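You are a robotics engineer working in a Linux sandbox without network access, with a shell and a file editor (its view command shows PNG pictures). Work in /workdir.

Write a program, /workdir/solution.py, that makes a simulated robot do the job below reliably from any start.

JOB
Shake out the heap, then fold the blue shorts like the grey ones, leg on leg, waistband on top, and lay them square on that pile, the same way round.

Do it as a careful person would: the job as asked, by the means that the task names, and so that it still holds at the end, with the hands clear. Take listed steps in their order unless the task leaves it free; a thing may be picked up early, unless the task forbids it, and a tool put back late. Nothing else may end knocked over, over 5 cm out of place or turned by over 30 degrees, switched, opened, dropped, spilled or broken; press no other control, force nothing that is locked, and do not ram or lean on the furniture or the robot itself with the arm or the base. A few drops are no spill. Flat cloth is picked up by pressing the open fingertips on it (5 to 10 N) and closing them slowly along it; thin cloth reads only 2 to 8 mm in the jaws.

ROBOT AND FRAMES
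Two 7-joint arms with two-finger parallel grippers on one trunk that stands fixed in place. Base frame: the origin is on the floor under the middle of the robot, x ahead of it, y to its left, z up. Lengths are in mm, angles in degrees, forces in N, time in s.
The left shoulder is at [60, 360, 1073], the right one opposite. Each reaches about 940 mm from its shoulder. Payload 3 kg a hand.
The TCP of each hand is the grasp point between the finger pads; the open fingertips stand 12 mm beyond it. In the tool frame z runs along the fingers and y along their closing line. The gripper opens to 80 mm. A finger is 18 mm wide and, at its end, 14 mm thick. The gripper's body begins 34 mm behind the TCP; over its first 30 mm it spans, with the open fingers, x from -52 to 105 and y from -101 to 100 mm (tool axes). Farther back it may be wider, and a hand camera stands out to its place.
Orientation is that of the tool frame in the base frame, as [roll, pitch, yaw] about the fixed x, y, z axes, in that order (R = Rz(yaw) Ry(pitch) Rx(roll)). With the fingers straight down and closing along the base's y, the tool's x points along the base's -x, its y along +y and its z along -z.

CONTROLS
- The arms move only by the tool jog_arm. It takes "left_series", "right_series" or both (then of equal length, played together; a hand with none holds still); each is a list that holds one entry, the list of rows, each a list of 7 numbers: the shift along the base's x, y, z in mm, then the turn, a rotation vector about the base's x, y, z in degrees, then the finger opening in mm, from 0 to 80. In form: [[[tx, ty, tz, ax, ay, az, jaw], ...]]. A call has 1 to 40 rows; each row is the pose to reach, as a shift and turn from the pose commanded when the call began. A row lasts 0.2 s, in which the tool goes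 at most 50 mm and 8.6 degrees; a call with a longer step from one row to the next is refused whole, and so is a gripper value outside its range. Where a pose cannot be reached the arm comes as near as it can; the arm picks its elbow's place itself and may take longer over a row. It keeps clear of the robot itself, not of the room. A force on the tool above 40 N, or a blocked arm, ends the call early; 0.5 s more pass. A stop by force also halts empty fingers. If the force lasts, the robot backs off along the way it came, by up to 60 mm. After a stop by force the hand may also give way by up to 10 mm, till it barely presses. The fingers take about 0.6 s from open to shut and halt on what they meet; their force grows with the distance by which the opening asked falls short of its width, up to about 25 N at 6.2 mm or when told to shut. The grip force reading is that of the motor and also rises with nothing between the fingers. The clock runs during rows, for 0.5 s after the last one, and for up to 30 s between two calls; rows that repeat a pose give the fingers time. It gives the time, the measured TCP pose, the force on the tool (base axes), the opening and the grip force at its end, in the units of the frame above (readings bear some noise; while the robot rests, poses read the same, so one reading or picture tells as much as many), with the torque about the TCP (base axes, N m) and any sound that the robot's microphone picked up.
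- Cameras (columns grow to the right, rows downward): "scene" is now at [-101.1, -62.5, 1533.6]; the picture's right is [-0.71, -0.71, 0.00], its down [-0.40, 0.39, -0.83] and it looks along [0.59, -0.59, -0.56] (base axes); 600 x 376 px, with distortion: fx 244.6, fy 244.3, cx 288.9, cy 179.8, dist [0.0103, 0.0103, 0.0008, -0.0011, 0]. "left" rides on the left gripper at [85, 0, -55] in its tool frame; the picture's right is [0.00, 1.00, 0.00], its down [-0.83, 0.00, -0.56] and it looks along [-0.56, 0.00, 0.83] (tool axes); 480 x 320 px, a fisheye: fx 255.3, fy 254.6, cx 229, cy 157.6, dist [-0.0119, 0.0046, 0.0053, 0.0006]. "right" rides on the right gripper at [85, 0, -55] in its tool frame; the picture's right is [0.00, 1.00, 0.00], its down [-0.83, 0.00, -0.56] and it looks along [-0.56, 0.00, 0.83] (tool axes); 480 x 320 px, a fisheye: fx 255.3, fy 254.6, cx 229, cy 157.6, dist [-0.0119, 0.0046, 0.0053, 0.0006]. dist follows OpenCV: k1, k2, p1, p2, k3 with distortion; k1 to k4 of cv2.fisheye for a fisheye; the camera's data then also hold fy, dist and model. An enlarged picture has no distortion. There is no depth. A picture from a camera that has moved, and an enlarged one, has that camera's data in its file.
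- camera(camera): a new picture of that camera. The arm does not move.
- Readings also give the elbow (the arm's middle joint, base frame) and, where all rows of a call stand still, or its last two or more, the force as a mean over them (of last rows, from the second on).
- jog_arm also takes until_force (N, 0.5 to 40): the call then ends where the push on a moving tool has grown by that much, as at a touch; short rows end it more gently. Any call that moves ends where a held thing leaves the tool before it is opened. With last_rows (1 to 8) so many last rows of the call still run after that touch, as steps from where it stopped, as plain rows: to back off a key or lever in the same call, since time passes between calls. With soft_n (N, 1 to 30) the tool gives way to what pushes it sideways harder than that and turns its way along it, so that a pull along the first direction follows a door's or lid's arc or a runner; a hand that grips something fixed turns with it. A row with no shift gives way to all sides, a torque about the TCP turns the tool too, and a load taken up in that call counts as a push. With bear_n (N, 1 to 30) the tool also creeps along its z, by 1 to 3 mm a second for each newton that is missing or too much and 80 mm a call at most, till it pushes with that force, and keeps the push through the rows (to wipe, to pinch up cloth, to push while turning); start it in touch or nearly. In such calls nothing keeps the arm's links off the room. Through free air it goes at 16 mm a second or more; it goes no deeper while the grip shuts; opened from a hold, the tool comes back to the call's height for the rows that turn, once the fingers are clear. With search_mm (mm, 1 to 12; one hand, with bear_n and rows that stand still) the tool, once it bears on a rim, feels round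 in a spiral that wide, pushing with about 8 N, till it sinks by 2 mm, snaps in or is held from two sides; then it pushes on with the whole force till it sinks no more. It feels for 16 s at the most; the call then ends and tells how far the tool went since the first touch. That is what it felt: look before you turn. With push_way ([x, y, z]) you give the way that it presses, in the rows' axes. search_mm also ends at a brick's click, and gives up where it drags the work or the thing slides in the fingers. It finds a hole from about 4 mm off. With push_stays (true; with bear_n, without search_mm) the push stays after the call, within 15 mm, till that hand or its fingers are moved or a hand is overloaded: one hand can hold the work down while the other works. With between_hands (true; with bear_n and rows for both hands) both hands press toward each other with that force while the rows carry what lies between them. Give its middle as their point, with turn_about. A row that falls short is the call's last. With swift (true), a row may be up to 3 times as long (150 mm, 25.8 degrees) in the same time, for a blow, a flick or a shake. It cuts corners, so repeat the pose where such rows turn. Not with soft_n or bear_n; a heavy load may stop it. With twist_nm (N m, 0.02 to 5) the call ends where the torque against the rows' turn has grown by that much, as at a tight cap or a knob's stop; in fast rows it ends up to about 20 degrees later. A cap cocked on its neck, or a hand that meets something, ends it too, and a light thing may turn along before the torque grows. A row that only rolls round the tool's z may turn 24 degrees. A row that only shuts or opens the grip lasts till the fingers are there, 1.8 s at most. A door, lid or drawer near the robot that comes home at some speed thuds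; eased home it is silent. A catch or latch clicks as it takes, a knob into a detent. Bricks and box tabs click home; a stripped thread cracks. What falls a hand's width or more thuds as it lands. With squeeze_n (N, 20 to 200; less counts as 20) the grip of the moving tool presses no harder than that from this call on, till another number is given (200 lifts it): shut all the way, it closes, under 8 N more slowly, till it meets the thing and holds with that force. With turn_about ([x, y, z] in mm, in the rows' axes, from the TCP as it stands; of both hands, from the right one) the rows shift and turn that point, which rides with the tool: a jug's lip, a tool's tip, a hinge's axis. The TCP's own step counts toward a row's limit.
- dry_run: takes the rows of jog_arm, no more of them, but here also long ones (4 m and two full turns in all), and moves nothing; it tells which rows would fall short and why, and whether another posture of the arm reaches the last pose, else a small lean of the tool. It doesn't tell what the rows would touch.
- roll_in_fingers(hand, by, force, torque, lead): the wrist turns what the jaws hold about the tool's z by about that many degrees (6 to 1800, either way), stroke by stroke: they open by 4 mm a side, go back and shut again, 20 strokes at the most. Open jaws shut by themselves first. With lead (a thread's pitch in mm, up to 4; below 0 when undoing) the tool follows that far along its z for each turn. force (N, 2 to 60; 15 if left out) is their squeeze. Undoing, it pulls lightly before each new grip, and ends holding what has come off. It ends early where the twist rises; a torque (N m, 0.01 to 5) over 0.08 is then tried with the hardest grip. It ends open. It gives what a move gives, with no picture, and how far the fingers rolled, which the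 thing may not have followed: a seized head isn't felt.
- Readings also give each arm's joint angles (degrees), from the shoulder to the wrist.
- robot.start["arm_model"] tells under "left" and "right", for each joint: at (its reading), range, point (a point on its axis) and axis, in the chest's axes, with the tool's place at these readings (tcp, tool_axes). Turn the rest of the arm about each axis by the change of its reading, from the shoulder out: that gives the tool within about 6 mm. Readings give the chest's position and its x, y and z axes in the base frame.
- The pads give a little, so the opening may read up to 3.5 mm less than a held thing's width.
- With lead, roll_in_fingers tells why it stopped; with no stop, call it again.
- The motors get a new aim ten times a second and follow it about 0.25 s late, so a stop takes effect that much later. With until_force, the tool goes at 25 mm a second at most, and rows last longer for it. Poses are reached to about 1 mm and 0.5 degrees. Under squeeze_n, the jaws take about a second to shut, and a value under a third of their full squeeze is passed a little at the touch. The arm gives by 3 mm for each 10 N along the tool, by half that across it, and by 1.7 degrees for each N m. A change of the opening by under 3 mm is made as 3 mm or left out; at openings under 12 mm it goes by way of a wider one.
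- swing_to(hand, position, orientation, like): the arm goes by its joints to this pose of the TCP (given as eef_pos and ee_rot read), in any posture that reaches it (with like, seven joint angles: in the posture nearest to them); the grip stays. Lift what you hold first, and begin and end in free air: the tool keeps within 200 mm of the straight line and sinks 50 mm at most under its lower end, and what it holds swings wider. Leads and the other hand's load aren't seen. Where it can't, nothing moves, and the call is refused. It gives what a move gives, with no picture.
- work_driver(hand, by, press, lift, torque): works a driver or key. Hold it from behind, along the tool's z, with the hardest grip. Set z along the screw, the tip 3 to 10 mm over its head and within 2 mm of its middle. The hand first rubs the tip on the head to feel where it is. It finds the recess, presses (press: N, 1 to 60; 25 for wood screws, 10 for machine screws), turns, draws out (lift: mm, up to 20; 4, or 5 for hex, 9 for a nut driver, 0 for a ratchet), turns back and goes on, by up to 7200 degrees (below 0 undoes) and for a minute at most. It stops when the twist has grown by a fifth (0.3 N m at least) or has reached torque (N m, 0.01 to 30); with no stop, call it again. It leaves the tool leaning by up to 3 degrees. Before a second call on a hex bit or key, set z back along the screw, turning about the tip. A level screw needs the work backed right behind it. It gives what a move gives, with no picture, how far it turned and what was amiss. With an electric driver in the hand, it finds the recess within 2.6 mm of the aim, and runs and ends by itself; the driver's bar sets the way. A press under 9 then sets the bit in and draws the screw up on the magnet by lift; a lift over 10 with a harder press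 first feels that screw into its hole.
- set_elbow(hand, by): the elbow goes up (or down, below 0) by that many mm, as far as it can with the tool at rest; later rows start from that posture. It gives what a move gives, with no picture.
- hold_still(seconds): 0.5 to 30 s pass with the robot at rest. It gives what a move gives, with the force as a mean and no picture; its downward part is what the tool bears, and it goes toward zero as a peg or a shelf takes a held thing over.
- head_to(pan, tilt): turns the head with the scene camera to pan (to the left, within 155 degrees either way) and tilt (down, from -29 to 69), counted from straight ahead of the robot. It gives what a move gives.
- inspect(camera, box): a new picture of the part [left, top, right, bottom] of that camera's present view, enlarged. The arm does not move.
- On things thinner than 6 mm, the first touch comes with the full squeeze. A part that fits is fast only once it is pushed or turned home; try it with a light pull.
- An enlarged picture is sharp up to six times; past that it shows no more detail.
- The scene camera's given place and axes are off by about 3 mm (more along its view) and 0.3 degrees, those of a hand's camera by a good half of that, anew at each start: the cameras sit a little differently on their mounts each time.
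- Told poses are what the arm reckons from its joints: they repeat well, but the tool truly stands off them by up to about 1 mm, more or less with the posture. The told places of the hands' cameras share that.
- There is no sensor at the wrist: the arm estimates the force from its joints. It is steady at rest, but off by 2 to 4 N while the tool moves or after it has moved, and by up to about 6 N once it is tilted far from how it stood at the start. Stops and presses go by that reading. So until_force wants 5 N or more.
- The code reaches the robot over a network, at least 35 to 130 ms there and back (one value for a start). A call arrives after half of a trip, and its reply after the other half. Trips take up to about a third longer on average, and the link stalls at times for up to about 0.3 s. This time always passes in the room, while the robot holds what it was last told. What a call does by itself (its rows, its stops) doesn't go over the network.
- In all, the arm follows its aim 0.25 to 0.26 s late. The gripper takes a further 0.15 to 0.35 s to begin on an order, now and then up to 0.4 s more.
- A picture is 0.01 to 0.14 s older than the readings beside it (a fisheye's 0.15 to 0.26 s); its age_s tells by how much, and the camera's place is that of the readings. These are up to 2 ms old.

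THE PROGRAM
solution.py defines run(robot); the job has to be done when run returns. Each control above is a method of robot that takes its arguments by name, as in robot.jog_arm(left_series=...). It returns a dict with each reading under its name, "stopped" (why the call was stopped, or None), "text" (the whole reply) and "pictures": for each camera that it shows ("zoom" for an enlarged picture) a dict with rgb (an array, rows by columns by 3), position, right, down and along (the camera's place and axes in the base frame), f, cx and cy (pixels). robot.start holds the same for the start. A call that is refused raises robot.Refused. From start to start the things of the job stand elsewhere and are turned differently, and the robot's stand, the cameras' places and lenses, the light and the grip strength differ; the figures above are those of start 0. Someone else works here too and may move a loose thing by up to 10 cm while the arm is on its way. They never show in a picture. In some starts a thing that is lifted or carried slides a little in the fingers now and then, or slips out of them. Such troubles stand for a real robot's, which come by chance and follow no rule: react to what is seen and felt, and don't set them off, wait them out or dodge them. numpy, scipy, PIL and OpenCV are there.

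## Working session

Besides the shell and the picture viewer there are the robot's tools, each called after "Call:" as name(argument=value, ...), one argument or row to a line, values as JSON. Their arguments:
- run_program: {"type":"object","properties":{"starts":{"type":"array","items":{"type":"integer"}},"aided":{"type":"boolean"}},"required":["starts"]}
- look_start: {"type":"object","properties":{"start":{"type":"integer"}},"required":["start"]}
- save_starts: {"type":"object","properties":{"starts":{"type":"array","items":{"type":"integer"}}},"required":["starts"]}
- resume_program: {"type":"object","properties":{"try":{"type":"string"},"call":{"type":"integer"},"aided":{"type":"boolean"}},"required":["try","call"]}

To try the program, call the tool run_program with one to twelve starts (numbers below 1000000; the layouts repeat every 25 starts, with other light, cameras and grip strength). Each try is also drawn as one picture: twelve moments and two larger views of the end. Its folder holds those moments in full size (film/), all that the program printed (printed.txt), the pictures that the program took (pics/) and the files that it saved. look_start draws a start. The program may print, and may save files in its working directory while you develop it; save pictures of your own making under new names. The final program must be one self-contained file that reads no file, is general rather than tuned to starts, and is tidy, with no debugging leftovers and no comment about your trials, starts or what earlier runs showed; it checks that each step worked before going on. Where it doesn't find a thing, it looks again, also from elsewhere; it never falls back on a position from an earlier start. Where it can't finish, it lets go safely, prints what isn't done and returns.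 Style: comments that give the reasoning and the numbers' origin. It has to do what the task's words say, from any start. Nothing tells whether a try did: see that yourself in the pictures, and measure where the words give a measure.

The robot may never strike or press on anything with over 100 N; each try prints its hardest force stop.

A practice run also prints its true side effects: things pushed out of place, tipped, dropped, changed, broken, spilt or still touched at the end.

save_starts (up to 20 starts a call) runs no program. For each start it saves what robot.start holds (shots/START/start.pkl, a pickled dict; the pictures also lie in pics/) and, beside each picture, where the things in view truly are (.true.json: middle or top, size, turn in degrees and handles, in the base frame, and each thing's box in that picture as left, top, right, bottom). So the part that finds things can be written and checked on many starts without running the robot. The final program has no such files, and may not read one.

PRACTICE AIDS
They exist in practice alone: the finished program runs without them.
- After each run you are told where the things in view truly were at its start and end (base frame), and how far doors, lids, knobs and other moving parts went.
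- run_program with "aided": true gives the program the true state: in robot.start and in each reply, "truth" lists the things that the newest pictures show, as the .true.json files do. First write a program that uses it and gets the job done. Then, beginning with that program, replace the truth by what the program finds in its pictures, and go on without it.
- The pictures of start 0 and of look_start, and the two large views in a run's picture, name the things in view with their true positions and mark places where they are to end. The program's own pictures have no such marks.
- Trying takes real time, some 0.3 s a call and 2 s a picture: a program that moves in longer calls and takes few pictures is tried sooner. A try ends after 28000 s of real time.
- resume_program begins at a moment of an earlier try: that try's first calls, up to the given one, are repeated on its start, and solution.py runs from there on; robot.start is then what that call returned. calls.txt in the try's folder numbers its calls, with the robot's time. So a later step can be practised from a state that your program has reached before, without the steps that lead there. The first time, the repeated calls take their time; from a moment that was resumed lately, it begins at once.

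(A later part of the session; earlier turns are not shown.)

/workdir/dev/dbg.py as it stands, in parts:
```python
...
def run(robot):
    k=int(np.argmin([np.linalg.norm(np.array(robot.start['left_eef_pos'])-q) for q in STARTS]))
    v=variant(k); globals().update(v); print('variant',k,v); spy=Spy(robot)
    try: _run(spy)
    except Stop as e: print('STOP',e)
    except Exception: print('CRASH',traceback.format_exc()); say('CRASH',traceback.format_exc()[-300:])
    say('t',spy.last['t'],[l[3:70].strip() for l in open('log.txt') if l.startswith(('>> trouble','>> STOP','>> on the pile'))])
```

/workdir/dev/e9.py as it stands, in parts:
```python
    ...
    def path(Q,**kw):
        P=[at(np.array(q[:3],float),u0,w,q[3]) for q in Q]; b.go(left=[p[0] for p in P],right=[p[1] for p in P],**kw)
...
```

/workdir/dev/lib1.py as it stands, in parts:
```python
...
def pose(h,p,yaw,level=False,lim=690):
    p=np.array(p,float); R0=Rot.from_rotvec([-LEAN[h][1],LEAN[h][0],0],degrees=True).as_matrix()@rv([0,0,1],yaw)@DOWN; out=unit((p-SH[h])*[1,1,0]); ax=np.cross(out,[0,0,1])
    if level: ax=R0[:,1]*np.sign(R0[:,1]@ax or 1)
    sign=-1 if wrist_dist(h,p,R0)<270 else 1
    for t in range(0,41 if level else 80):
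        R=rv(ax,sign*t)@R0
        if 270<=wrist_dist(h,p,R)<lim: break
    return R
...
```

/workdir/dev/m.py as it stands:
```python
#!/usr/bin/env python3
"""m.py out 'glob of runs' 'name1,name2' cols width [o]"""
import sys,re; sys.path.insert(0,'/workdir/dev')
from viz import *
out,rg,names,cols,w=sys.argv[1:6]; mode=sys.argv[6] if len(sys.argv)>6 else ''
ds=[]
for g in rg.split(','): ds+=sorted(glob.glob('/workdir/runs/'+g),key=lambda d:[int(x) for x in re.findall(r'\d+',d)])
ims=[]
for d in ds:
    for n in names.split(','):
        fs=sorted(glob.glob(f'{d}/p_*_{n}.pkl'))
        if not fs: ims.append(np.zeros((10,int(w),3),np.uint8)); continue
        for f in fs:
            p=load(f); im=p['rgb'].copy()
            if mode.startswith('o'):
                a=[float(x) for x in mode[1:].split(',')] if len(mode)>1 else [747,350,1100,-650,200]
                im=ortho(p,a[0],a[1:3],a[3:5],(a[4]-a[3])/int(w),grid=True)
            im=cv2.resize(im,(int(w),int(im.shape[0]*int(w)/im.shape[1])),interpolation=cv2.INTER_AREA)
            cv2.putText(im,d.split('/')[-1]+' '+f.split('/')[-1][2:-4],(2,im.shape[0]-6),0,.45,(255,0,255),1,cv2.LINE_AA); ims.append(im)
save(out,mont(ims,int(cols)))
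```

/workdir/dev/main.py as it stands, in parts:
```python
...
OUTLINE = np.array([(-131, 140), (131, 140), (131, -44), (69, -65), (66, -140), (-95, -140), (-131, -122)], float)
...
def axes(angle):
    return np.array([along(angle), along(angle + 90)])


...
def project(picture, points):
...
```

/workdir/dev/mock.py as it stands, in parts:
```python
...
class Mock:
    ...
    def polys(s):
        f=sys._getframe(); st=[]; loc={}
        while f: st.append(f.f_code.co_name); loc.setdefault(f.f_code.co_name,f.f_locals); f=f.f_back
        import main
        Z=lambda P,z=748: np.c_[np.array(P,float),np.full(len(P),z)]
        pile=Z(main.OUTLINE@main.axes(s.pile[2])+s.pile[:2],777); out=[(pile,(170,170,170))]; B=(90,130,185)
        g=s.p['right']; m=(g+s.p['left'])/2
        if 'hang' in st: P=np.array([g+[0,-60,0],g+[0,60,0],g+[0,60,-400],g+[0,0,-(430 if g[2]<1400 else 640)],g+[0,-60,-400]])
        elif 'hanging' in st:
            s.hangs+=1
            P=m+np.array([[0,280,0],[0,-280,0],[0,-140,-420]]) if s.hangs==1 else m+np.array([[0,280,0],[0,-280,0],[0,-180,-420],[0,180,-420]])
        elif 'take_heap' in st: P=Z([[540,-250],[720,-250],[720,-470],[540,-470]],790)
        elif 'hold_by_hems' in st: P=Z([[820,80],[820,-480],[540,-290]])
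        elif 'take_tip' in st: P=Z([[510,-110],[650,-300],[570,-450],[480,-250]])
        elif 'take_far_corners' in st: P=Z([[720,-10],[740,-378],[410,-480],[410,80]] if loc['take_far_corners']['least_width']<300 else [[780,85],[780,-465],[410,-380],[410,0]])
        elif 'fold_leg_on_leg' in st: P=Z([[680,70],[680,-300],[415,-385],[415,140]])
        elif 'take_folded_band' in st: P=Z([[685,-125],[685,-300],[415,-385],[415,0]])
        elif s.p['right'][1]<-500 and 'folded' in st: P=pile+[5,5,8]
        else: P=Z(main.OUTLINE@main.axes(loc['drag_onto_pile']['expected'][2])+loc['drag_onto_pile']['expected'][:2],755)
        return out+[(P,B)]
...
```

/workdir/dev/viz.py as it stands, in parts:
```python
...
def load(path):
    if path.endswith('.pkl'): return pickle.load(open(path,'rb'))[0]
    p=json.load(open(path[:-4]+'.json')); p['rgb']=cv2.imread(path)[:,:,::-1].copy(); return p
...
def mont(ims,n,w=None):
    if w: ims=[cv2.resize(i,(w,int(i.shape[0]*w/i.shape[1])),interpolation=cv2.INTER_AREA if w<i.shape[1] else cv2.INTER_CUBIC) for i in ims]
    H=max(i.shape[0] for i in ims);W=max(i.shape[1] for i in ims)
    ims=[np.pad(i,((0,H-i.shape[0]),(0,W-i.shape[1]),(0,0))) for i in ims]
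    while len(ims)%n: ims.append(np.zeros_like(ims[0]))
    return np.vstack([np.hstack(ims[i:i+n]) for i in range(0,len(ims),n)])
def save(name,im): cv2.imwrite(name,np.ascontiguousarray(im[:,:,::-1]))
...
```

```bash
cd /workdir; python3 - <<'EOF'
m=open('dev/mock.py').read()
m=m.replace("        else: P=Z(main.OUTLINE@","        elif 'drag_onto_pile' not in st: return out\n        else: P=Z(main.OUTLINE@")
open('dev/mock.py','w').write(m)
EOF
rm -f /tmp/mock/*; python3 dev/mock.py 0 1 2 3 4 5; grep ">> grip\|>> folded shorts\|>> pile" /tmp/mock/log.txt
```

```text
  MOCK unreachable right [ 570.   50. 1490.] [ 39.  26.   0.  27.  -0.  96. -51.] 3
  MOCK arms close 187 [ 657. -142.  781.] [ 659. -270.  757.]
  MOCK arms close 186 [ 657. -142.  757.] [ 659. -270.  757.]
  MOCK arms close 186 [ 657. -142.  757.] [ 659. -270.  757.]
  MOCK arms close 186 [ 627. -142.  872.] [ 629. -270.  872.]
  MOCK arms close 182 [ 520.  -48. 1270.] [ 520. -172. 1270.]
  MOCK arms close 183 [ 520.  -38. 1270.] [ 520. -182. 1270.]
t 218.4 ['on the pile: off by [4.2 4.8 0. ], edges out by [-4. -4.  5.  5.]']
total 218.40000000000003 101
  MOCK unreachable right [ 570.   50. 1490.] [ 39.  26.   0.  27.  -0.  96. -51.] 3
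  MOCK arms close 189 [ 657. -142.  781.] [ 659. -272.  757.]
  MOCK arms close 188 [ 657. -142.  757.] [ 659. -272.  757.]
  MOCK arms close 188 [ 657. -142.  757.] [ 659. -272.  757.]
  MOCK arms close 188 [ 627. -142.  872.] [ 629. -272.  872.]
  MOCK arms close 184 [ 520.  -47. 1270.] [ 520. -173. 1270.]
  MOCK arms close 185 [ 520.  -37. 1270.] [ 520. -183. 1270.]
  MOCK unreachable right [ 705. -277. 1289.] [  -5.   40.   21.   27.    4.  119. -105.] 3
t 228.0 ['on the pile: off by [4.2 4.8 0. ], edges out by [-4. -4.  5.  5.]', 'on the pile: off by [4.5 5.  0.1], edges out by [-5. -6.  4.  4.]']
total 228.00000000000009 103
  MOCK unreachable right [ 570.   50. 1490.] [ 39.  26.   0.  27.  -0.  96. -51.] 3
  MOCK arms close 187 [ 657. -144.  781.] [ 659. -272.  757.]
  MOCK arms close 186 [ 657. -144.  757.] [ 659. -272.  757.]
  MOCK arms close 186 [ 657. -144.  757.] [ 659. -272.  757.]
  MOCK arms close 186 [ 627. -144.  872.] [ 629. -272.  872.]
  MOCK arms close 182 [ 520.  -48. 1270.] [ 520. -172. 1270.]
  MOCK arms close 183 [ 520.  -38. 1270.] [ 520. -182. 1270.]
t 219.2 ['on the pile: off by [4.2 4.8 0. ], edges out by [-4. -4.  5.  5.]', 'on the pile: off by [4.5 5.  0.1], edges out by [-5. -6.  4.  4.]', 'on the pile: off by [4.4 4.5 0. ], edges out by [-5. -4.  6.  3.]']
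total 219.20000000000002 101
  MOCK unreachable right [ 570.   50. 1490.] [ 39.  26.   0.  27.  -0.  96. -51.] 3
  MOCK arms close 189 [ 657. -142.  781.] [ 659. -272.  757.]
  MOCK arms close 188 [ 657. -142.  757.] [ 659. -272.  757.]
  MOCK arms close 188 [ 657. -142.  757.] [ 659. -272.  757.]
  MOCK arms close 188 [ 627. -142.  872.] [ 629. -272.  872.]
  MOCK arms close 184 [ 520.  -47. 1270.] [ 520. -173. 1270.]
  MOCK arms close 185 [ 520.  -37. 1270.] [ 520. -183. 1270.]
t 226.8 ['on the pile: off by [4.2 4.8 0. ], edges out by [-4. -4.  5.  5.]', 'on the pile: off by [4.5 5.  0.1], edges out by [-5. -6.  4.  4.]', 'on the pile: off by [4.4 4.5 0. ], edges out by [-5. -4.  6.  3.]', 'on the pile: off by [4.6 4.8 0.2], edges out by [-5. -4.  6.  3.]']
total 226.80000000000004 103
  MOCK unreachable right [ 570.   50. 1490.] [ 39.  26.   0.  27.  -0.  96. -51.] 3
  MOCK arms close 188 [ 659. -144.  781.] [ 659. -272.  757.]
  MOCK arms close 186 [ 659. -144.  757.] [ 659. -272.  757.]
  MOCK arms close 186 [ 659. -144.  757.] [ 659. -272.  757.]
  MOCK arms close 186 [ 629. -144.  872.] [ 629. -272.  872.]
  MOCK arms close 182 [ 520.  -48. 1270.] [ 520. -172. 1270.]
  MOCK arms close 183 [ 520.  -38. 1270.] [ 520. -182. 1270.]
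t 221.0 ['on the pile: off by [4.2 4.8 0. ], edges out by [-4. -4.  5.  5.]', 'on the pile: off by [4.5 5.  0.1], edges out by [-5. -6.  4.  4.]', 'on the pile: off by [4.4 4.5 0. ], edges out by [-5. -4.  6.  3.]', 'on the pile: off by [4.6 4.8 0.2], edges out by [-5. -4.  6.  3.]', 'on the pile: off by [4.9 4.3 0. ], edges out by [-4. -5.  4.  5.]']
total 221.00000000000006 101
  MOCK unreachable right [ 570.   50. 1490.] [ 39.  26.   0.  27.  -0.  96. -51.] 3
  MOCK arms close 187 [ 657. -142.  781.] [ 659. -270.  757.]
  MOCK arms close 186 [ 657. -142.  757.] [ 659. -270.  757.]
  MOCK arms close 186 [ 657. -142.  757.] [ 659. -270.  757.]
  MOCK arms close 186 [ 627. -142.  872.] [ 629. -270.  872.]
  MOCK arms close 182 [ 520.  -48. 1270.] [ 520. -172. 1270.]
  MOCK arms close 183 [ 520.  -38. 1270.] [ 520. -182. 1270.]
t 227.0 ['on the pile: off by [4.2 4.8 0. ], edges out by [-4. -4.  5.  5.]', 'on the pile: off by [4.5 5.  0.1], edges out by [-5. -6.  4.  4.]', 'on the pile: off by [4.4 4.5 0. ], edges out by [-5. -4.  6.  3.]', 'on the pile: off by [4.6 4.8 0.2], edges out by [-5. -4.  6.  3.]', 'on the pile: off by [4.9 4.3 0. ], edges out by [-4. -5.  4.  5.]', 'on the pile: off by [4.7 5.1 0.1], edges out by [-4. -5.  4.  6.]']
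total 227.00000000000003 103
>> pile at [ 620.4 -709.9    6. ], contrast 0.87
>> folded shorts at [ 667.5 -122.9   40. ], edges out by [-0. -0. -0. -0.] (near, right, far, left)
>> grip [-109. -109.] lead -126 way [[654.0, -276.0, 130.0], [685.0, -340.0, 136.0], [709.0, -405.0, 139.0], [726.0, -473.0, 139.0], [731.0, -542.0, 137.0], [722.0, -612.0, 132.0], [691.0, -677.0, 123.0], [635.0, -732.0, 111.0], [559.0, -769.0, 96.0]]
>> pile at [ 6.344e+02 -8.162e+02 -1.000e-01], contrast 0.86
>> folded shorts at [ 667.5 -122.9   40. ], edges out by [-0. -0. -0. -0.] (near, right, far, left)
>> grip [-102. -104.] lead -125 way [[656.0, -268.0, -5.0], [696.0, -344.0, 2.0], [731.0, -424.0, 6.0], [758.0, -507.0, 7.0], [772.0, -593.0, 4.0], [768.0, -679.0, -1.0], [735.0, -760.0, -12.0], [668.0, -824.0, -27.0], [573.0, -862.0, -45.0]]
>> pile at [ 605.2 -784.8   14.9], contrast 0.86
>> folded shorts at [ 645.  -104.8   24.9], edges out by [-0. -0. -0.  0.] (near, right, far, left)
>> grip [-109. -107.] lead -127 way [[591.0, -248.0, 115.0], [619.0, -328.0, 124.0], [644.0, -405.0, 131.0], [665.0, -483.0, 134.0], [677.0, -561.0, 134.0], [676.0, -640.0, 132.0], [658.0, -718.0, 126.0], [618.0, -791.0, 117.0], [553.0, -851.0, 105.0]]
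>> pile at [ 688.3 -692.7   13.9], contrast 0.86
>> folded shorts at [ 645.  -104.8   24.9], edges out by [-0. -0. -0.  0.] (near, right, far, left)
>> grip [-102. -103.] lead -125 way [[596.0, -241.0, -20.0], [649.0, -309.0, -5.0], [696.0, -369.0, 4.0], [735.0, -430.0, 9.0], [762.0, -496.0, 10.0], [774.0, -565.0, 7.0], [762.0, -637.0, -0.0], [718.0, -704.0, -13.0], [640.0, -752.0, -31.0]]
>> pile at [ 627.  -789.6  -10.1], contrast 0.85
>> folded shorts at [ 667.5 -122.9   40. ], edges out by [-0. -0. -0. -0.] (near, right, far, left)
>> grip [-109. -109.] lead -126 way [[654.0, -276.0, 130.0], [704.0, -351.0, 140.0], [747.0, -429.0, 145.0], [781.0, -513.0, 146.0], [801.0, -600.0, 143.0], [798.0, -688.0, 137.0], [757.0, -768.0, 124.0], [668.0, -821.0, 104.0], [551.0, -829.0, 80.0]]
>> pile at [ 573.3 -699.8   -9. ], contrast 0.87
>> folded shorts at [ 667.5 -122.9   40. ], edges out by [-0. -0. -0. -0.] (near, right, far, left)
>> grip [-102. -104.] lead -125 way [[656.0, -268.0, -5.0], [690.0, -332.0, 1.0], [716.0, -401.0, 4.0], [733.0, -473.0, 4.0], [738.0, -547.0, 1.0], [723.0, -620.0, -6.0], [679.0, -684.0, -17.0], [602.0, -726.0, -34.0], [505.0, -736.0, -54.0]]
```

Call:
run_program(
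  starts=[0,1,2,3,4,5,6,7,8,9,10,11],
  aided=true,
)

```text
start 0: the program ran to its end; ended at 239 s after 101 calls; force stops 0; side effects: none; picture: runs/020_start0/film.png
truly, at the start (base frame, mm): blue shorts middle [632.0, -355.0, 778.0], its own corners (two of the hem, then the upper outer ends) [[583.0, -344.0, 746.0], [589.0, -461.0, 746.0], [697.0, -476.0, 748.0], [724.0, -326.0, 748.0]], the middle of its top edge [652.0, -431.0, 746.0], 18% lying open; folded grey shorts middle [623.0, -720.0, 769.0], turned -83.0 degrees
truly, at the end (base frame, mm): blue shorts middle [630.0, -688.0, 787.0], its own corners (two of the hem, then the upper outer ends) [[772.0, -767.0, 756.0], [701.0, -820.0, 789.0], [746.0, -782.0, 796.0], [762.0, -619.0, 746.0]], the middle of its top edge [752.0, -595.0, 779.0], 32% lying open; folded grey shorts middle [623.0, -720.0, 769.0], turned -83.0 degrees; folded grey shorts middle [619.0, -727.0, 753.0], turned -86.0 degrees
t 238.8 ['on the pile: off by [3.7 7.9 0.9], edges out by [-0. -5. 25. 15.]']

start 1: the program ran to its end; ended at 151 s after 58 calls; force stops 0; side effects: wash shorts is still touched; picture: runs/020_start1/film.png
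truly, at the start (base frame, mm): blue shorts middle [632.0, -355.0, 778.0], its own corners (two of the hem, then the upper outer ends) [[583.0, -344.0, 746.0], [589.0, -461.0, 746.0], [697.0, -476.0, 748.0], [724.0, -326.0, 748.0]], the middle of its top edge [652.0, -431.0, 746.0], 18% lying open
truly, at the end (base frame, mm): blue shorts middle [484.0, -219.0, 1068.0], its own corners (two of the hem, then the upper outer ends) [[464.0, 139.0, 1205.0], [472.0, -512.0, 1235.0], [488.0, -336.0, 849.0], [523.0, -71.0, 865.0]], the middle of its top edge [435.0, -219.0, 875.0], 18% lying open
t 150.5 ['STOP slow']

start 2: the program ran to its end; ended at 242 s after 101 calls; force stops 0; side effects: none; picture: runs/020_start2/film.png
truly, at the start (base frame, mm): blue shorts middle [632.0, -355.0, 778.0], its own corners (two of the hem, then the upper outer ends) [[583.0, -344.0, 746.0], [589.0, -461.0, 746.0], [697.0, -476.0, 748.0], [724.0, -326.0, 748.0]], the middle of its top edge [652.0, -431.0, 746.0], 18% lying open; folded grey shorts middle [629.0, -800.0, 769.0], turned -81.0 degrees
truly, at the end (base frame, mm): blue shorts middle [605.0, -782.0, 788.0], its own corners (two of the hem, then the upper outer ends) [[725.0, -926.0, 777.0], [709.0, -901.0, 779.0], [744.0, -805.0, 813.0], [750.0, -815.0, 785.0]], the middle of its top edge [731.0, -641.0, 783.0], 30% lying open; folded grey shorts middle [628.0, -801.0, 769.0], turned -81.0 degrees; folded grey shorts middle [624.0, -807.0, 753.0], turned -84.0 degrees
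t 241.5 ['on the pile: off by [-3.6 -0.4  1. ], edges out by [ 9. 14.  1.  4.']

start 3: the program ran to its end; ended at 96 s after 35 calls; force stops 0; side effects: none; picture: runs/020_start3/film.png
truly, at the start (base frame, mm): blue shorts middle [632.0, -355.0, 778.0], its own corners (two of the hem, then the upper outer ends) [[583.0, -344.0, 746.0], [589.0, -461.0, 746.0], [697.0, -476.0, 748.0], [724.0, -326.0, 748.0]], the middle of its top edge [652.0, -431.0, 746.0], 18% lying open; folded grey shorts middle [632.0, -714.0, 769.0], turned -91.0 degrees; folded grey shorts middle [626.0, -720.0, 753.0], turned -93.0 degrees
truly, at the end (base frame, mm): blue shorts middle [636.0, -222.0, 775.0], its own corners (two of the hem, then the upper outer ends) [[510.0, -191.0, 752.0], [653.0, -115.0, 746.0], [622.0, -169.0, 785.0], [682.0, -156.0, 760.0]], the middle of its top edge [749.0, -181.0, 746.0], 18% lying open; folded grey shorts middle [632.0, -714.0, 769.0], turned -91.0 degrees; folded grey shorts middle [626.0, -720.0, 753.0], turned -93.0 degrees
t 95.5 ['trouble: the right hand has lost the cloth', 'STOP restart']

start 4: the program ran to its end; ended at 57 s after 26 calls; force stops 0; side effects: wash shorts is still touched; picture: runs/020_start4/film.png
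truly, at the start (base frame, mm): blue shorts middle [632.0, -355.0, 778.0], its own corners (two of the hem, then the upper outer ends) [[583.0, -344.0, 746.0], [589.0, -461.0, 746.0], [697.0, -476.0, 748.0], [724.0, -326.0, 748.0]], the middle of its top edge [652.0, -431.0, 746.0], 18% lying open; folded grey shorts middle [655.0, -696.0, 769.0], turned -91.0 degrees; folded grey shorts middle [649.0, -702.0, 753.0], turned -94.0 degrees
truly, at the end (base frame, mm): blue shorts middle [575.0, 39.0, 1150.0], its own corners (two of the hem, then the upper outer ends) [[570.0, 84.0, 1440.0], [499.0, 55.0, 864.0], [619.0, -29.0, 899.0], [564.0, 147.0, 1114.0]], the middle of its top edge [662.0, 62.0, 1023.0], 11% lying open
CRASH 0, -200, TABLE + 110]]})
                    ^^^^^^^^^^^^^^^^^^^^^^^^^^^^^^^^^^^^^^^^^^^^^^^^^^^^^
  File "solution.py", line 161, in go
    raise Trouble(f'the {hand} arm fell short of {poses[hand][-1].round()}')
<run_path>.Trouble: the right arm fell short of [ 640. -200.  855.   90.    0.    0.]

t 57.1 ['trouble: the right arm fell short of [ 570. -530.  985.   90.    0.']

start 5: the program ran to its end; ended at 241 s after 95 calls; force stops 0; side effects: none; picture: runs/020_start5/film.png
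truly, at the start (base frame, mm): blue shorts middle [632.0, -355.0, 778.0], its own corners (two of the hem, then the upper outer ends) [[583.0, -344.0, 746.0], [589.0, -461.0, 746.0], [697.0, -476.0, 748.0], [724.0, -326.0, 748.0]], the middle of its top edge [652.0, -431.0, 746.0], 18% lying open
truly, at the end (base frame, mm): blue shorts middle [644.0, -162.0, 778.0], its own corners (two of the hem, then the upper outer ends) [[716.0, -200.0, 772.0], [592.0, -141.0, 746.0], [756.0, -185.0, 770.0], [718.0, -86.0, 746.0]], the middle of its top edge [676.0, -51.0, 777.0], 17% lying open; folded grey shorts middle [630.0, -800.0, 769.0], turned -100.0 degrees; folded grey shorts middle [623.0, -805.0, 753.0], turned -103.0 degrees
t 241.2 ["trouble: the cloth at [ 641. -237.] is out of the left hand's reach", 'STOP restart']

start 6: the program ran to its end; ended at 261 s after 108 calls; force stops 0; side effects: none; picture: runs/020_start6/film.png
truly, at the start (base frame, mm): blue shorts middle [632.0, -355.0, 778.0], its own corners (two of the hem, then the upper outer ends) [[583.0, -344.0, 746.0], [589.0, -461.0, 746.0], [697.0, -476.0, 748.0], [724.0, -326.0, 748.0]], the middle of its top edge [652.0, -431.0, 746.0], 18% lying open
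truly, at the end (base frame, mm): blue shorts middle [584.0, -725.0, 784.0], its own corners (two of the hem, then the upper outer ends) [[717.0, -863.0, 779.0], [564.0, -673.0, 782.0], [720.0, -800.0, 816.0], [730.0, -802.0, 786.0]], the middle of its top edge [707.0, -634.0, 789.0], 36% lying open; folded grey shorts middle [608.0, -795.0, 769.0], turned -75.0 degrees; folded grey shorts middle [604.0, -802.0, 753.0], turned -78.0 degrees
t 260.6 ['on the pile: off by [ 1.6 13.8  3.1], edges out by [ -1.  -9.   4.']

start 7: the program ran to its end; ended at 151 s after 58 calls; force stops 0; side effects: wash shorts is still touched; picture: runs/020_start7/film.png
truly, at the start (base frame, mm): blue shorts middle [632.0, -355.0, 778.0], its own corners (two of the hem, then the upper outer ends) [[583.0, -344.0, 746.0], [589.0, -461.0, 746.0], [697.0, -476.0, 748.0], [724.0, -326.0, 748.0]], the middle of its top edge [652.0, -431.0, 746.0], 18% lying open; folded grey shorts middle [691.0, -703.0, 769.0], turned -76.0 degrees; folded grey shorts middle [687.0, -710.0, 753.0], turned -79.0 degrees
truly, at the end (base frame, mm): blue shorts middle [483.0, -219.0, 1066.0], its own corners (two of the hem, then the upper outer ends) [[475.0, 128.0, 1201.0], [481.0, -522.0, 1205.0], [453.0, -350.0, 846.0], [529.0, -70.0, 871.0]], the middle of its top edge [438.0, -228.0, 869.0], 17% lying open
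t 150.5 ['STOP slow']

start 8: the program ran to its end; ended at 243 s after 101 calls; force stops 0; side effects: none; picture: runs/020_start8/film.png
truly, at the start (base frame, mm): blue shorts middle [632.0, -355.0, 778.0], its own corners (two of the hem, then the upper outer ends) [[583.0, -344.0, 746.0], [589.0, -461.0, 746.0], [697.0, -476.0, 748.0], [724.0, -326.0, 748.0]], the middle of its top edge [652.0, -431.0, 746.0], 18% lying open; folded grey shorts middle [612.0, -717.0, 769.0], turned -77.0 degrees
truly, at the end (base frame, mm): blue shorts middle [597.0, -632.0, 781.0], its own corners (two of the hem, then the upper outer ends) [[701.0, -823.0, 786.0], [671.0, -352.0, 763.0], [723.0, -717.0, 819.0], [737.0, -726.0, 786.0]], the middle of its top edge [708.0, -554.0, 783.0], 48% lying open; folded grey shorts middle [612.0, -718.0, 769.0], turned -77.0 degrees; folded grey shorts middle [608.0, -725.0, 753.0], turned -80.0 degrees
t 242.9 ['on the pile: off by [-0.7  3.6  2.4], edges out by [ -4.  -2.   0.']

start 9: the program ran to its end; ended at 178 s after 70 calls; force stops 0; side effects: none; picture: runs/020_start9/film.png
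truly, at the start (base frame, mm): blue shorts middle [632.0, -355.0, 778.0], its own corners (two of the hem, then the upper outer ends) [[583.0, -344.0, 746.0], [589.0, -461.0, 746.0], [697.0, -476.0, 748.0], [724.0, -326.0, 748.0]], the middle of its top edge [652.0, -431.0, 746.0], 18% lying open
truly, at the end (base frame, mm): blue shorts middle [623.0, -174.0, 778.0], its own corners (two of the hem, then the upper outer ends) [[654.0, -273.0, 819.0], [607.0, -171.0, 746.0], [627.0, -283.0, 816.0], [690.0, -239.0, 777.0]], the middle of its top edge [709.0, -174.0, 772.0], 16% lying open; folded grey shorts middle [610.0, -813.0, 769.0], turned -76.0 degrees; folded grey shorts middle [606.0, -820.0, 753.0], turned -79.0 degrees
t 178.2 ["trouble: the cloth at [ 648. -203.] is out of the left hand's reach", 'STOP restart']

start 10: the program ran to its end; ended at 250 s after 98 calls; force stops 1, the hardest at 41 N; side effects: none; picture: runs/020_start10/film.png
truly, at the start (base frame, mm): blue shorts middle [632.0, -355.0, 778.0], its own corners (two of the hem, then the upper outer ends) [[583.0, -344.0, 746.0], [589.0, -461.0, 746.0], [697.0, -476.0, 748.0], [724.0, -326.0, 748.0]], the middle of its top edge [652.0, -431.0, 746.0], 18% lying open
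truly, at the end (base frame, mm): blue shorts middle [638.0, -173.0, 781.0], its own corners (two of the hem, then the upper outer ends) [[526.0, -168.0, 757.0], [679.0, -72.0, 778.0], [625.0, -306.0, 762.0], [589.0, -184.0, 746.0]], the middle of its top edge [729.0, -170.0, 746.0], 15% lying open; folded grey shorts middle [637.0, -826.0, 769.0], turned -90.0 degrees; folded grey shorts middle [631.0, -832.0, 753.0], turned -93.0 degrees
t 249.6 ['trouble: stopped in row 4 (right hand): the force on the tool passe', 'STOP restart']

start 11: the program ran to its end; ended at 178 s after 70 calls; force stops 0; side effects: none; picture: runs/020_start11/film.png
truly, at the start (base frame, mm): blue shorts middle [632.0, -355.0, 778.0], its own corners (two of the hem, then the upper outer ends) [[583.0, -344.0, 746.0], [589.0, -461.0, 746.0], [697.0, -476.0, 748.0], [724.0, -326.0, 748.0]], the middle of its top edge [652.0, -431.0, 746.0], 18% lying open
truly, at the end (base frame, mm): blue shorts middle [626.0, -164.0, 775.0], its own corners (two of the hem, then the upper outer ends) [[492.0, -16.0, 757.0], [590.0, -262.0, 757.0], [704.0, -211.0, 804.0], [690.0, -57.0, 764.0]], the middle of its top edge [595.0, -106.0, 814.0], 20% lying open; folded grey shorts middle [607.0, -729.0, 769.0], turned -99.0 degrees; folded grey shorts middle [600.0, -734.0, 753.0], turned -102.0 degrees
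t 177.6 ["trouble: the cloth at [ 640. -214.] is out of the left hand's reach", 'STOP restart']
```

```bash
cd /workdir; cat > dev/fin.py <<'EOF'
"""fin.py out glob: top views (in the pile's frame) of the package before and after each step on the pile"""
import sys,re; sys.path.insert(0,'/workdir/dev')
from viz import *
import main
ds=[]
for g in sys.argv[2].split(','): ds+=sorted(glob.glob('/workdir/runs/'+g),key=lambda d:[int(x) for x in re.findall(r'\d+',d)])
W=int(sys.argv[4]) if len(sys.argv)>4 else 320; ims=[]
def view(p,pose,z,label):
    U,V=np.meshgrid(np.linspace(220,-220,W),np.linspace(220,-220,W),indexing='ij')
    xy=np.stack([U,V],-1)@main.axes(pose[2])+pose[:2]
    uv=project(p,np.dstack([xy,np.full_like(U,z)])).astype(np.float32); o=cv2.remap(p['rgb'],uv[...,0],uv[...,1],cv2.INTER_CUBIC)
    cv2.polylines(o,[((220-main.OUTLINE[:,::-1])*W/440).astype(np.int32)],True,(255,0,0),1)
    cv2.putText(o,label,(2,W-6),0,.42,(255,255,255),1,cv2.LINE_AA); return o
num=lambda s:np.array([float(x) for x in s[s.index('[')+1:s.index(']')].split()])
for d in ds:
    pile=None
    for l in open(d+'/log.txt'):
        m=re.search(r'PIC (\d+) (\w+R) ',l+' ')
        if m: f=f'{d}/p_{int(m[1]):02d}_{m[2]}.pkl'
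        lab=d.split('/')[-1]
        if l.startswith('>> pile at'): pile=num(l)
        if l.startswith('>> folded shorts at'): ims.append(view(load(f),num(l),757,lab+' table'))
        if l.startswith('>> on the pile'): ims.append(view(load(f),pile,785,lab+' '+l[l.rindex('['):].strip()))
save(sys.argv[1],mont(ims,int(sys.argv[3])))
EOF
python3 dev/fin.py v1.png '020*' 4 400; python3 dev/m.py v2.png '020_start[0268]' drag,dragL 5 380; grep -h ">> " runs/020_start[0268]/log.txt | grep "variant\|grip\|folded\|on the"; grep -h "drag_onto_pile pinch\|take_folded_band pinch" runs/020_start[0268]/log.txt | cut -c1-90
```

```text
>> variant 0 {'DRAG_KIND': 0, 'FOLD_HEADING': 40, 'DRAG_HEIGHT': 58}
>> folded waistband: 202 mm wide at [ 653. -194.] [ 613. -392.]
>> folded waistband held: 165 mm between the hands
>> folded shorts at [ 658.5 -113.6   41.4], edges out by [ 1. -1. 21. 13.] (near, right, far, left)
>> grip [-109. -108.] lead -126 way [[649.0, -267.0, 131.0], [682.0, -331.0, 137.0], [709.0, -397.0, 140.0], [728.0, -466.0, 141.0], [735.0, -537.0, 138.0], [727.0, -608.0, 133.0], [696.0, -676.0, 124.0], [640.0, -732.0, 112.0], [560.0, -769.0, 96.0]]
>> on the pile: off by [3.7 7.9 0.9], edges out by [-0. -5. 25. 15.]
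>> variant 2 {'DRAG_KIND': 0, 'FOLD_HEADING': 25, 'DRAG_HEIGHT': 58}
>> folded waistband: 172 mm wide at [ 673. -118.] [ 665. -290.]
>> folded waistband held: 131 mm between the hands
>> folded shorts at [ 652.9 -107.3   23.3], edges out by [ 2. 19.  9.  5.] (near, right, far, left)
>> grip [-105. -113.] lead -124 way [[602.0, -252.0, 113.0], [640.0, -333.0, 125.0], [674.0, -409.0, 132.0], [702.0, -487.0, 136.0], [719.0, -567.0, 136.0], [720.0, -648.0, 132.0], [699.0, -727.0, 125.0], [648.0, -798.0, 113.0], [568.0, -850.0, 98.0]]
>> on the pile: off by [-3.6 -0.4  1. ], edges out by [ 9. 14.  1.  4.]
>> variant 6 {'DRAG_KIND': 0, 'FOLD_HEADING': 25, 'DRAG_HEIGHT': 72}
>> folded waistband: 166 mm wide at [683. -94.] [ 687. -260.]
>> folded waistband held: 125 mm between the hands
>> folded shorts at [ 650.9 -100.4   26.9], edges out by [ 18.  -1.   7. 116.] (near, right, far, left)
>> grip [-106. -105.] lead -126 way [[605.0, -242.0, 117.0], [629.0, -322.0, 125.0], [652.0, -399.0, 130.0], [669.0, -476.0, 133.0], [678.0, -555.0, 133.0], [675.0, -634.0, 130.0], [655.0, -711.0, 124.0], [614.0, -782.0, 116.0], [551.0, -842.0, 104.0]]
>> on the pile: off by [ 1.6 13.8  3.1], edges out by [ -1.  -9.   4. 130.]
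>> variant 8 {'DRAG_KIND': 0, 'FOLD_HEADING': 40, 'DRAG_HEIGHT': 90}
>> folded waistband: 166 mm wide at [ 667. -114.] [ 673. -280.]
>> folded waistband held: 123 mm between the hands
>> folded shorts at [ 663.  -113.5   39.7], edges out by [  1.   0.   2. 111.] (near, right, far, left)
>> grip [-107. -107.] lead -126 way [[651.0, -263.0, 130.0], [670.0, -328.0, 133.0], [685.0, -394.0, 135.0], [694.0, -462.0, 134.0], [694.0, -530.0, 132.0], [683.0, -598.0, 128.0], [657.0, -663.0, 121.0], [614.0, -721.0, 113.0], [555.0, -770.0, 102.0]]
>> on the pile: off by [-0.7  3.6  2.4], edges out by [ -4.  -2.   0. 168.]
64 161.5 take_folded_band pinch r:[597, -364, 763] F[0, 3, 1] w75.8 6 (right hand): the fo
65 164.7 take_folded_band pinch r:[597, -364, 763] F[-2, 4, 12] w7.3 
67 170.5 take_folded_band pinch l:[629, -208, 764] F[2, 0, 4] w70.0 7 (left hand): the for
68 174.9 take_folded_band pinch l:[629, -208, 764] F[-3, 0, 11] w9.9 
88 219.6 drag_onto_pile pinch r:[648, -267, 764] F[-2, 1, 3] w80.0 9 (right hand): the for
89 222.4 drag_onto_pile pinch r:[649, -267, 762] F[-1, 1, 11] w7.5 
64 160.5 take_folded_band pinch r:[644, -264, 764] F[0, 0, 4] w75.9 7 (right hand): the fo
65 164.5 take_folded_band pinch r:[646, -264, 765] F[1, 1, 10] w5.5 
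67 170.1 take_folded_band pinch l:[651, -135, 764] F[1, 0, 1] w69.7 7 (left hand): the for
68 173.7 take_folded_band pinch l:[650, -137, 765] F[-2, -1, 12] w7.5 
88 220.6 drag_onto_pile pinch r:[601, -252, 764] F[-1, 1, 1] w80.1 9 (right hand): the for
89 224.4 drag_onto_pile pinch r:[602, -252, 765] F[0, 0, 11] w8.6 
71 181.5 take_folded_band pinch r:[665, -236, 762] F[1, 2, 3] w75.7 7 (right hand): the fo
72 183.9 take_folded_band pinch r:[665, -236, 764] F[-2, 0, 10] w8.2 
74 189.3 take_folded_band pinch l:[662, -112, 764] F[0, 0, 2] w70.0 7 (left hand): the for
75 193.1 take_folded_band pinch l:[662, -114, 766] F[-4, -1, 11] w8.6 
95 240.6 drag_onto_pile pinch r:[604, -242, 763] F[-2, 2, 1] w79.8 9 (right hand): the for
96 243.7 drag_onto_pile pinch r:[605, -242, 760] F[0, -2, 11] w8.2 
64 159.8 take_folded_band pinch r:[651, -256, 764] F[1, -1, 2] w76.0 7 (right hand): the f
65 163.8 take_folded_band pinch r:[651, -256, 765] F[-2, 0, 11] w4.8 
67 169.6 take_folded_band pinch l:[647, -133, 765] F[0, 0, 1] w70.3 6 (left hand): the for
68 173.3 take_folded_band pinch l:[646, -136, 767] F[-3, -3, 10] w7.1 
88 222.2 drag_onto_pile pinch r:[650, -264, 764] F[0, 0, 1] w80.0 9 (right hand): the forc
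89 226.1 drag_onto_pile pinch r:[651, -263, 760] F[1, 0, 10] w8.2 
```

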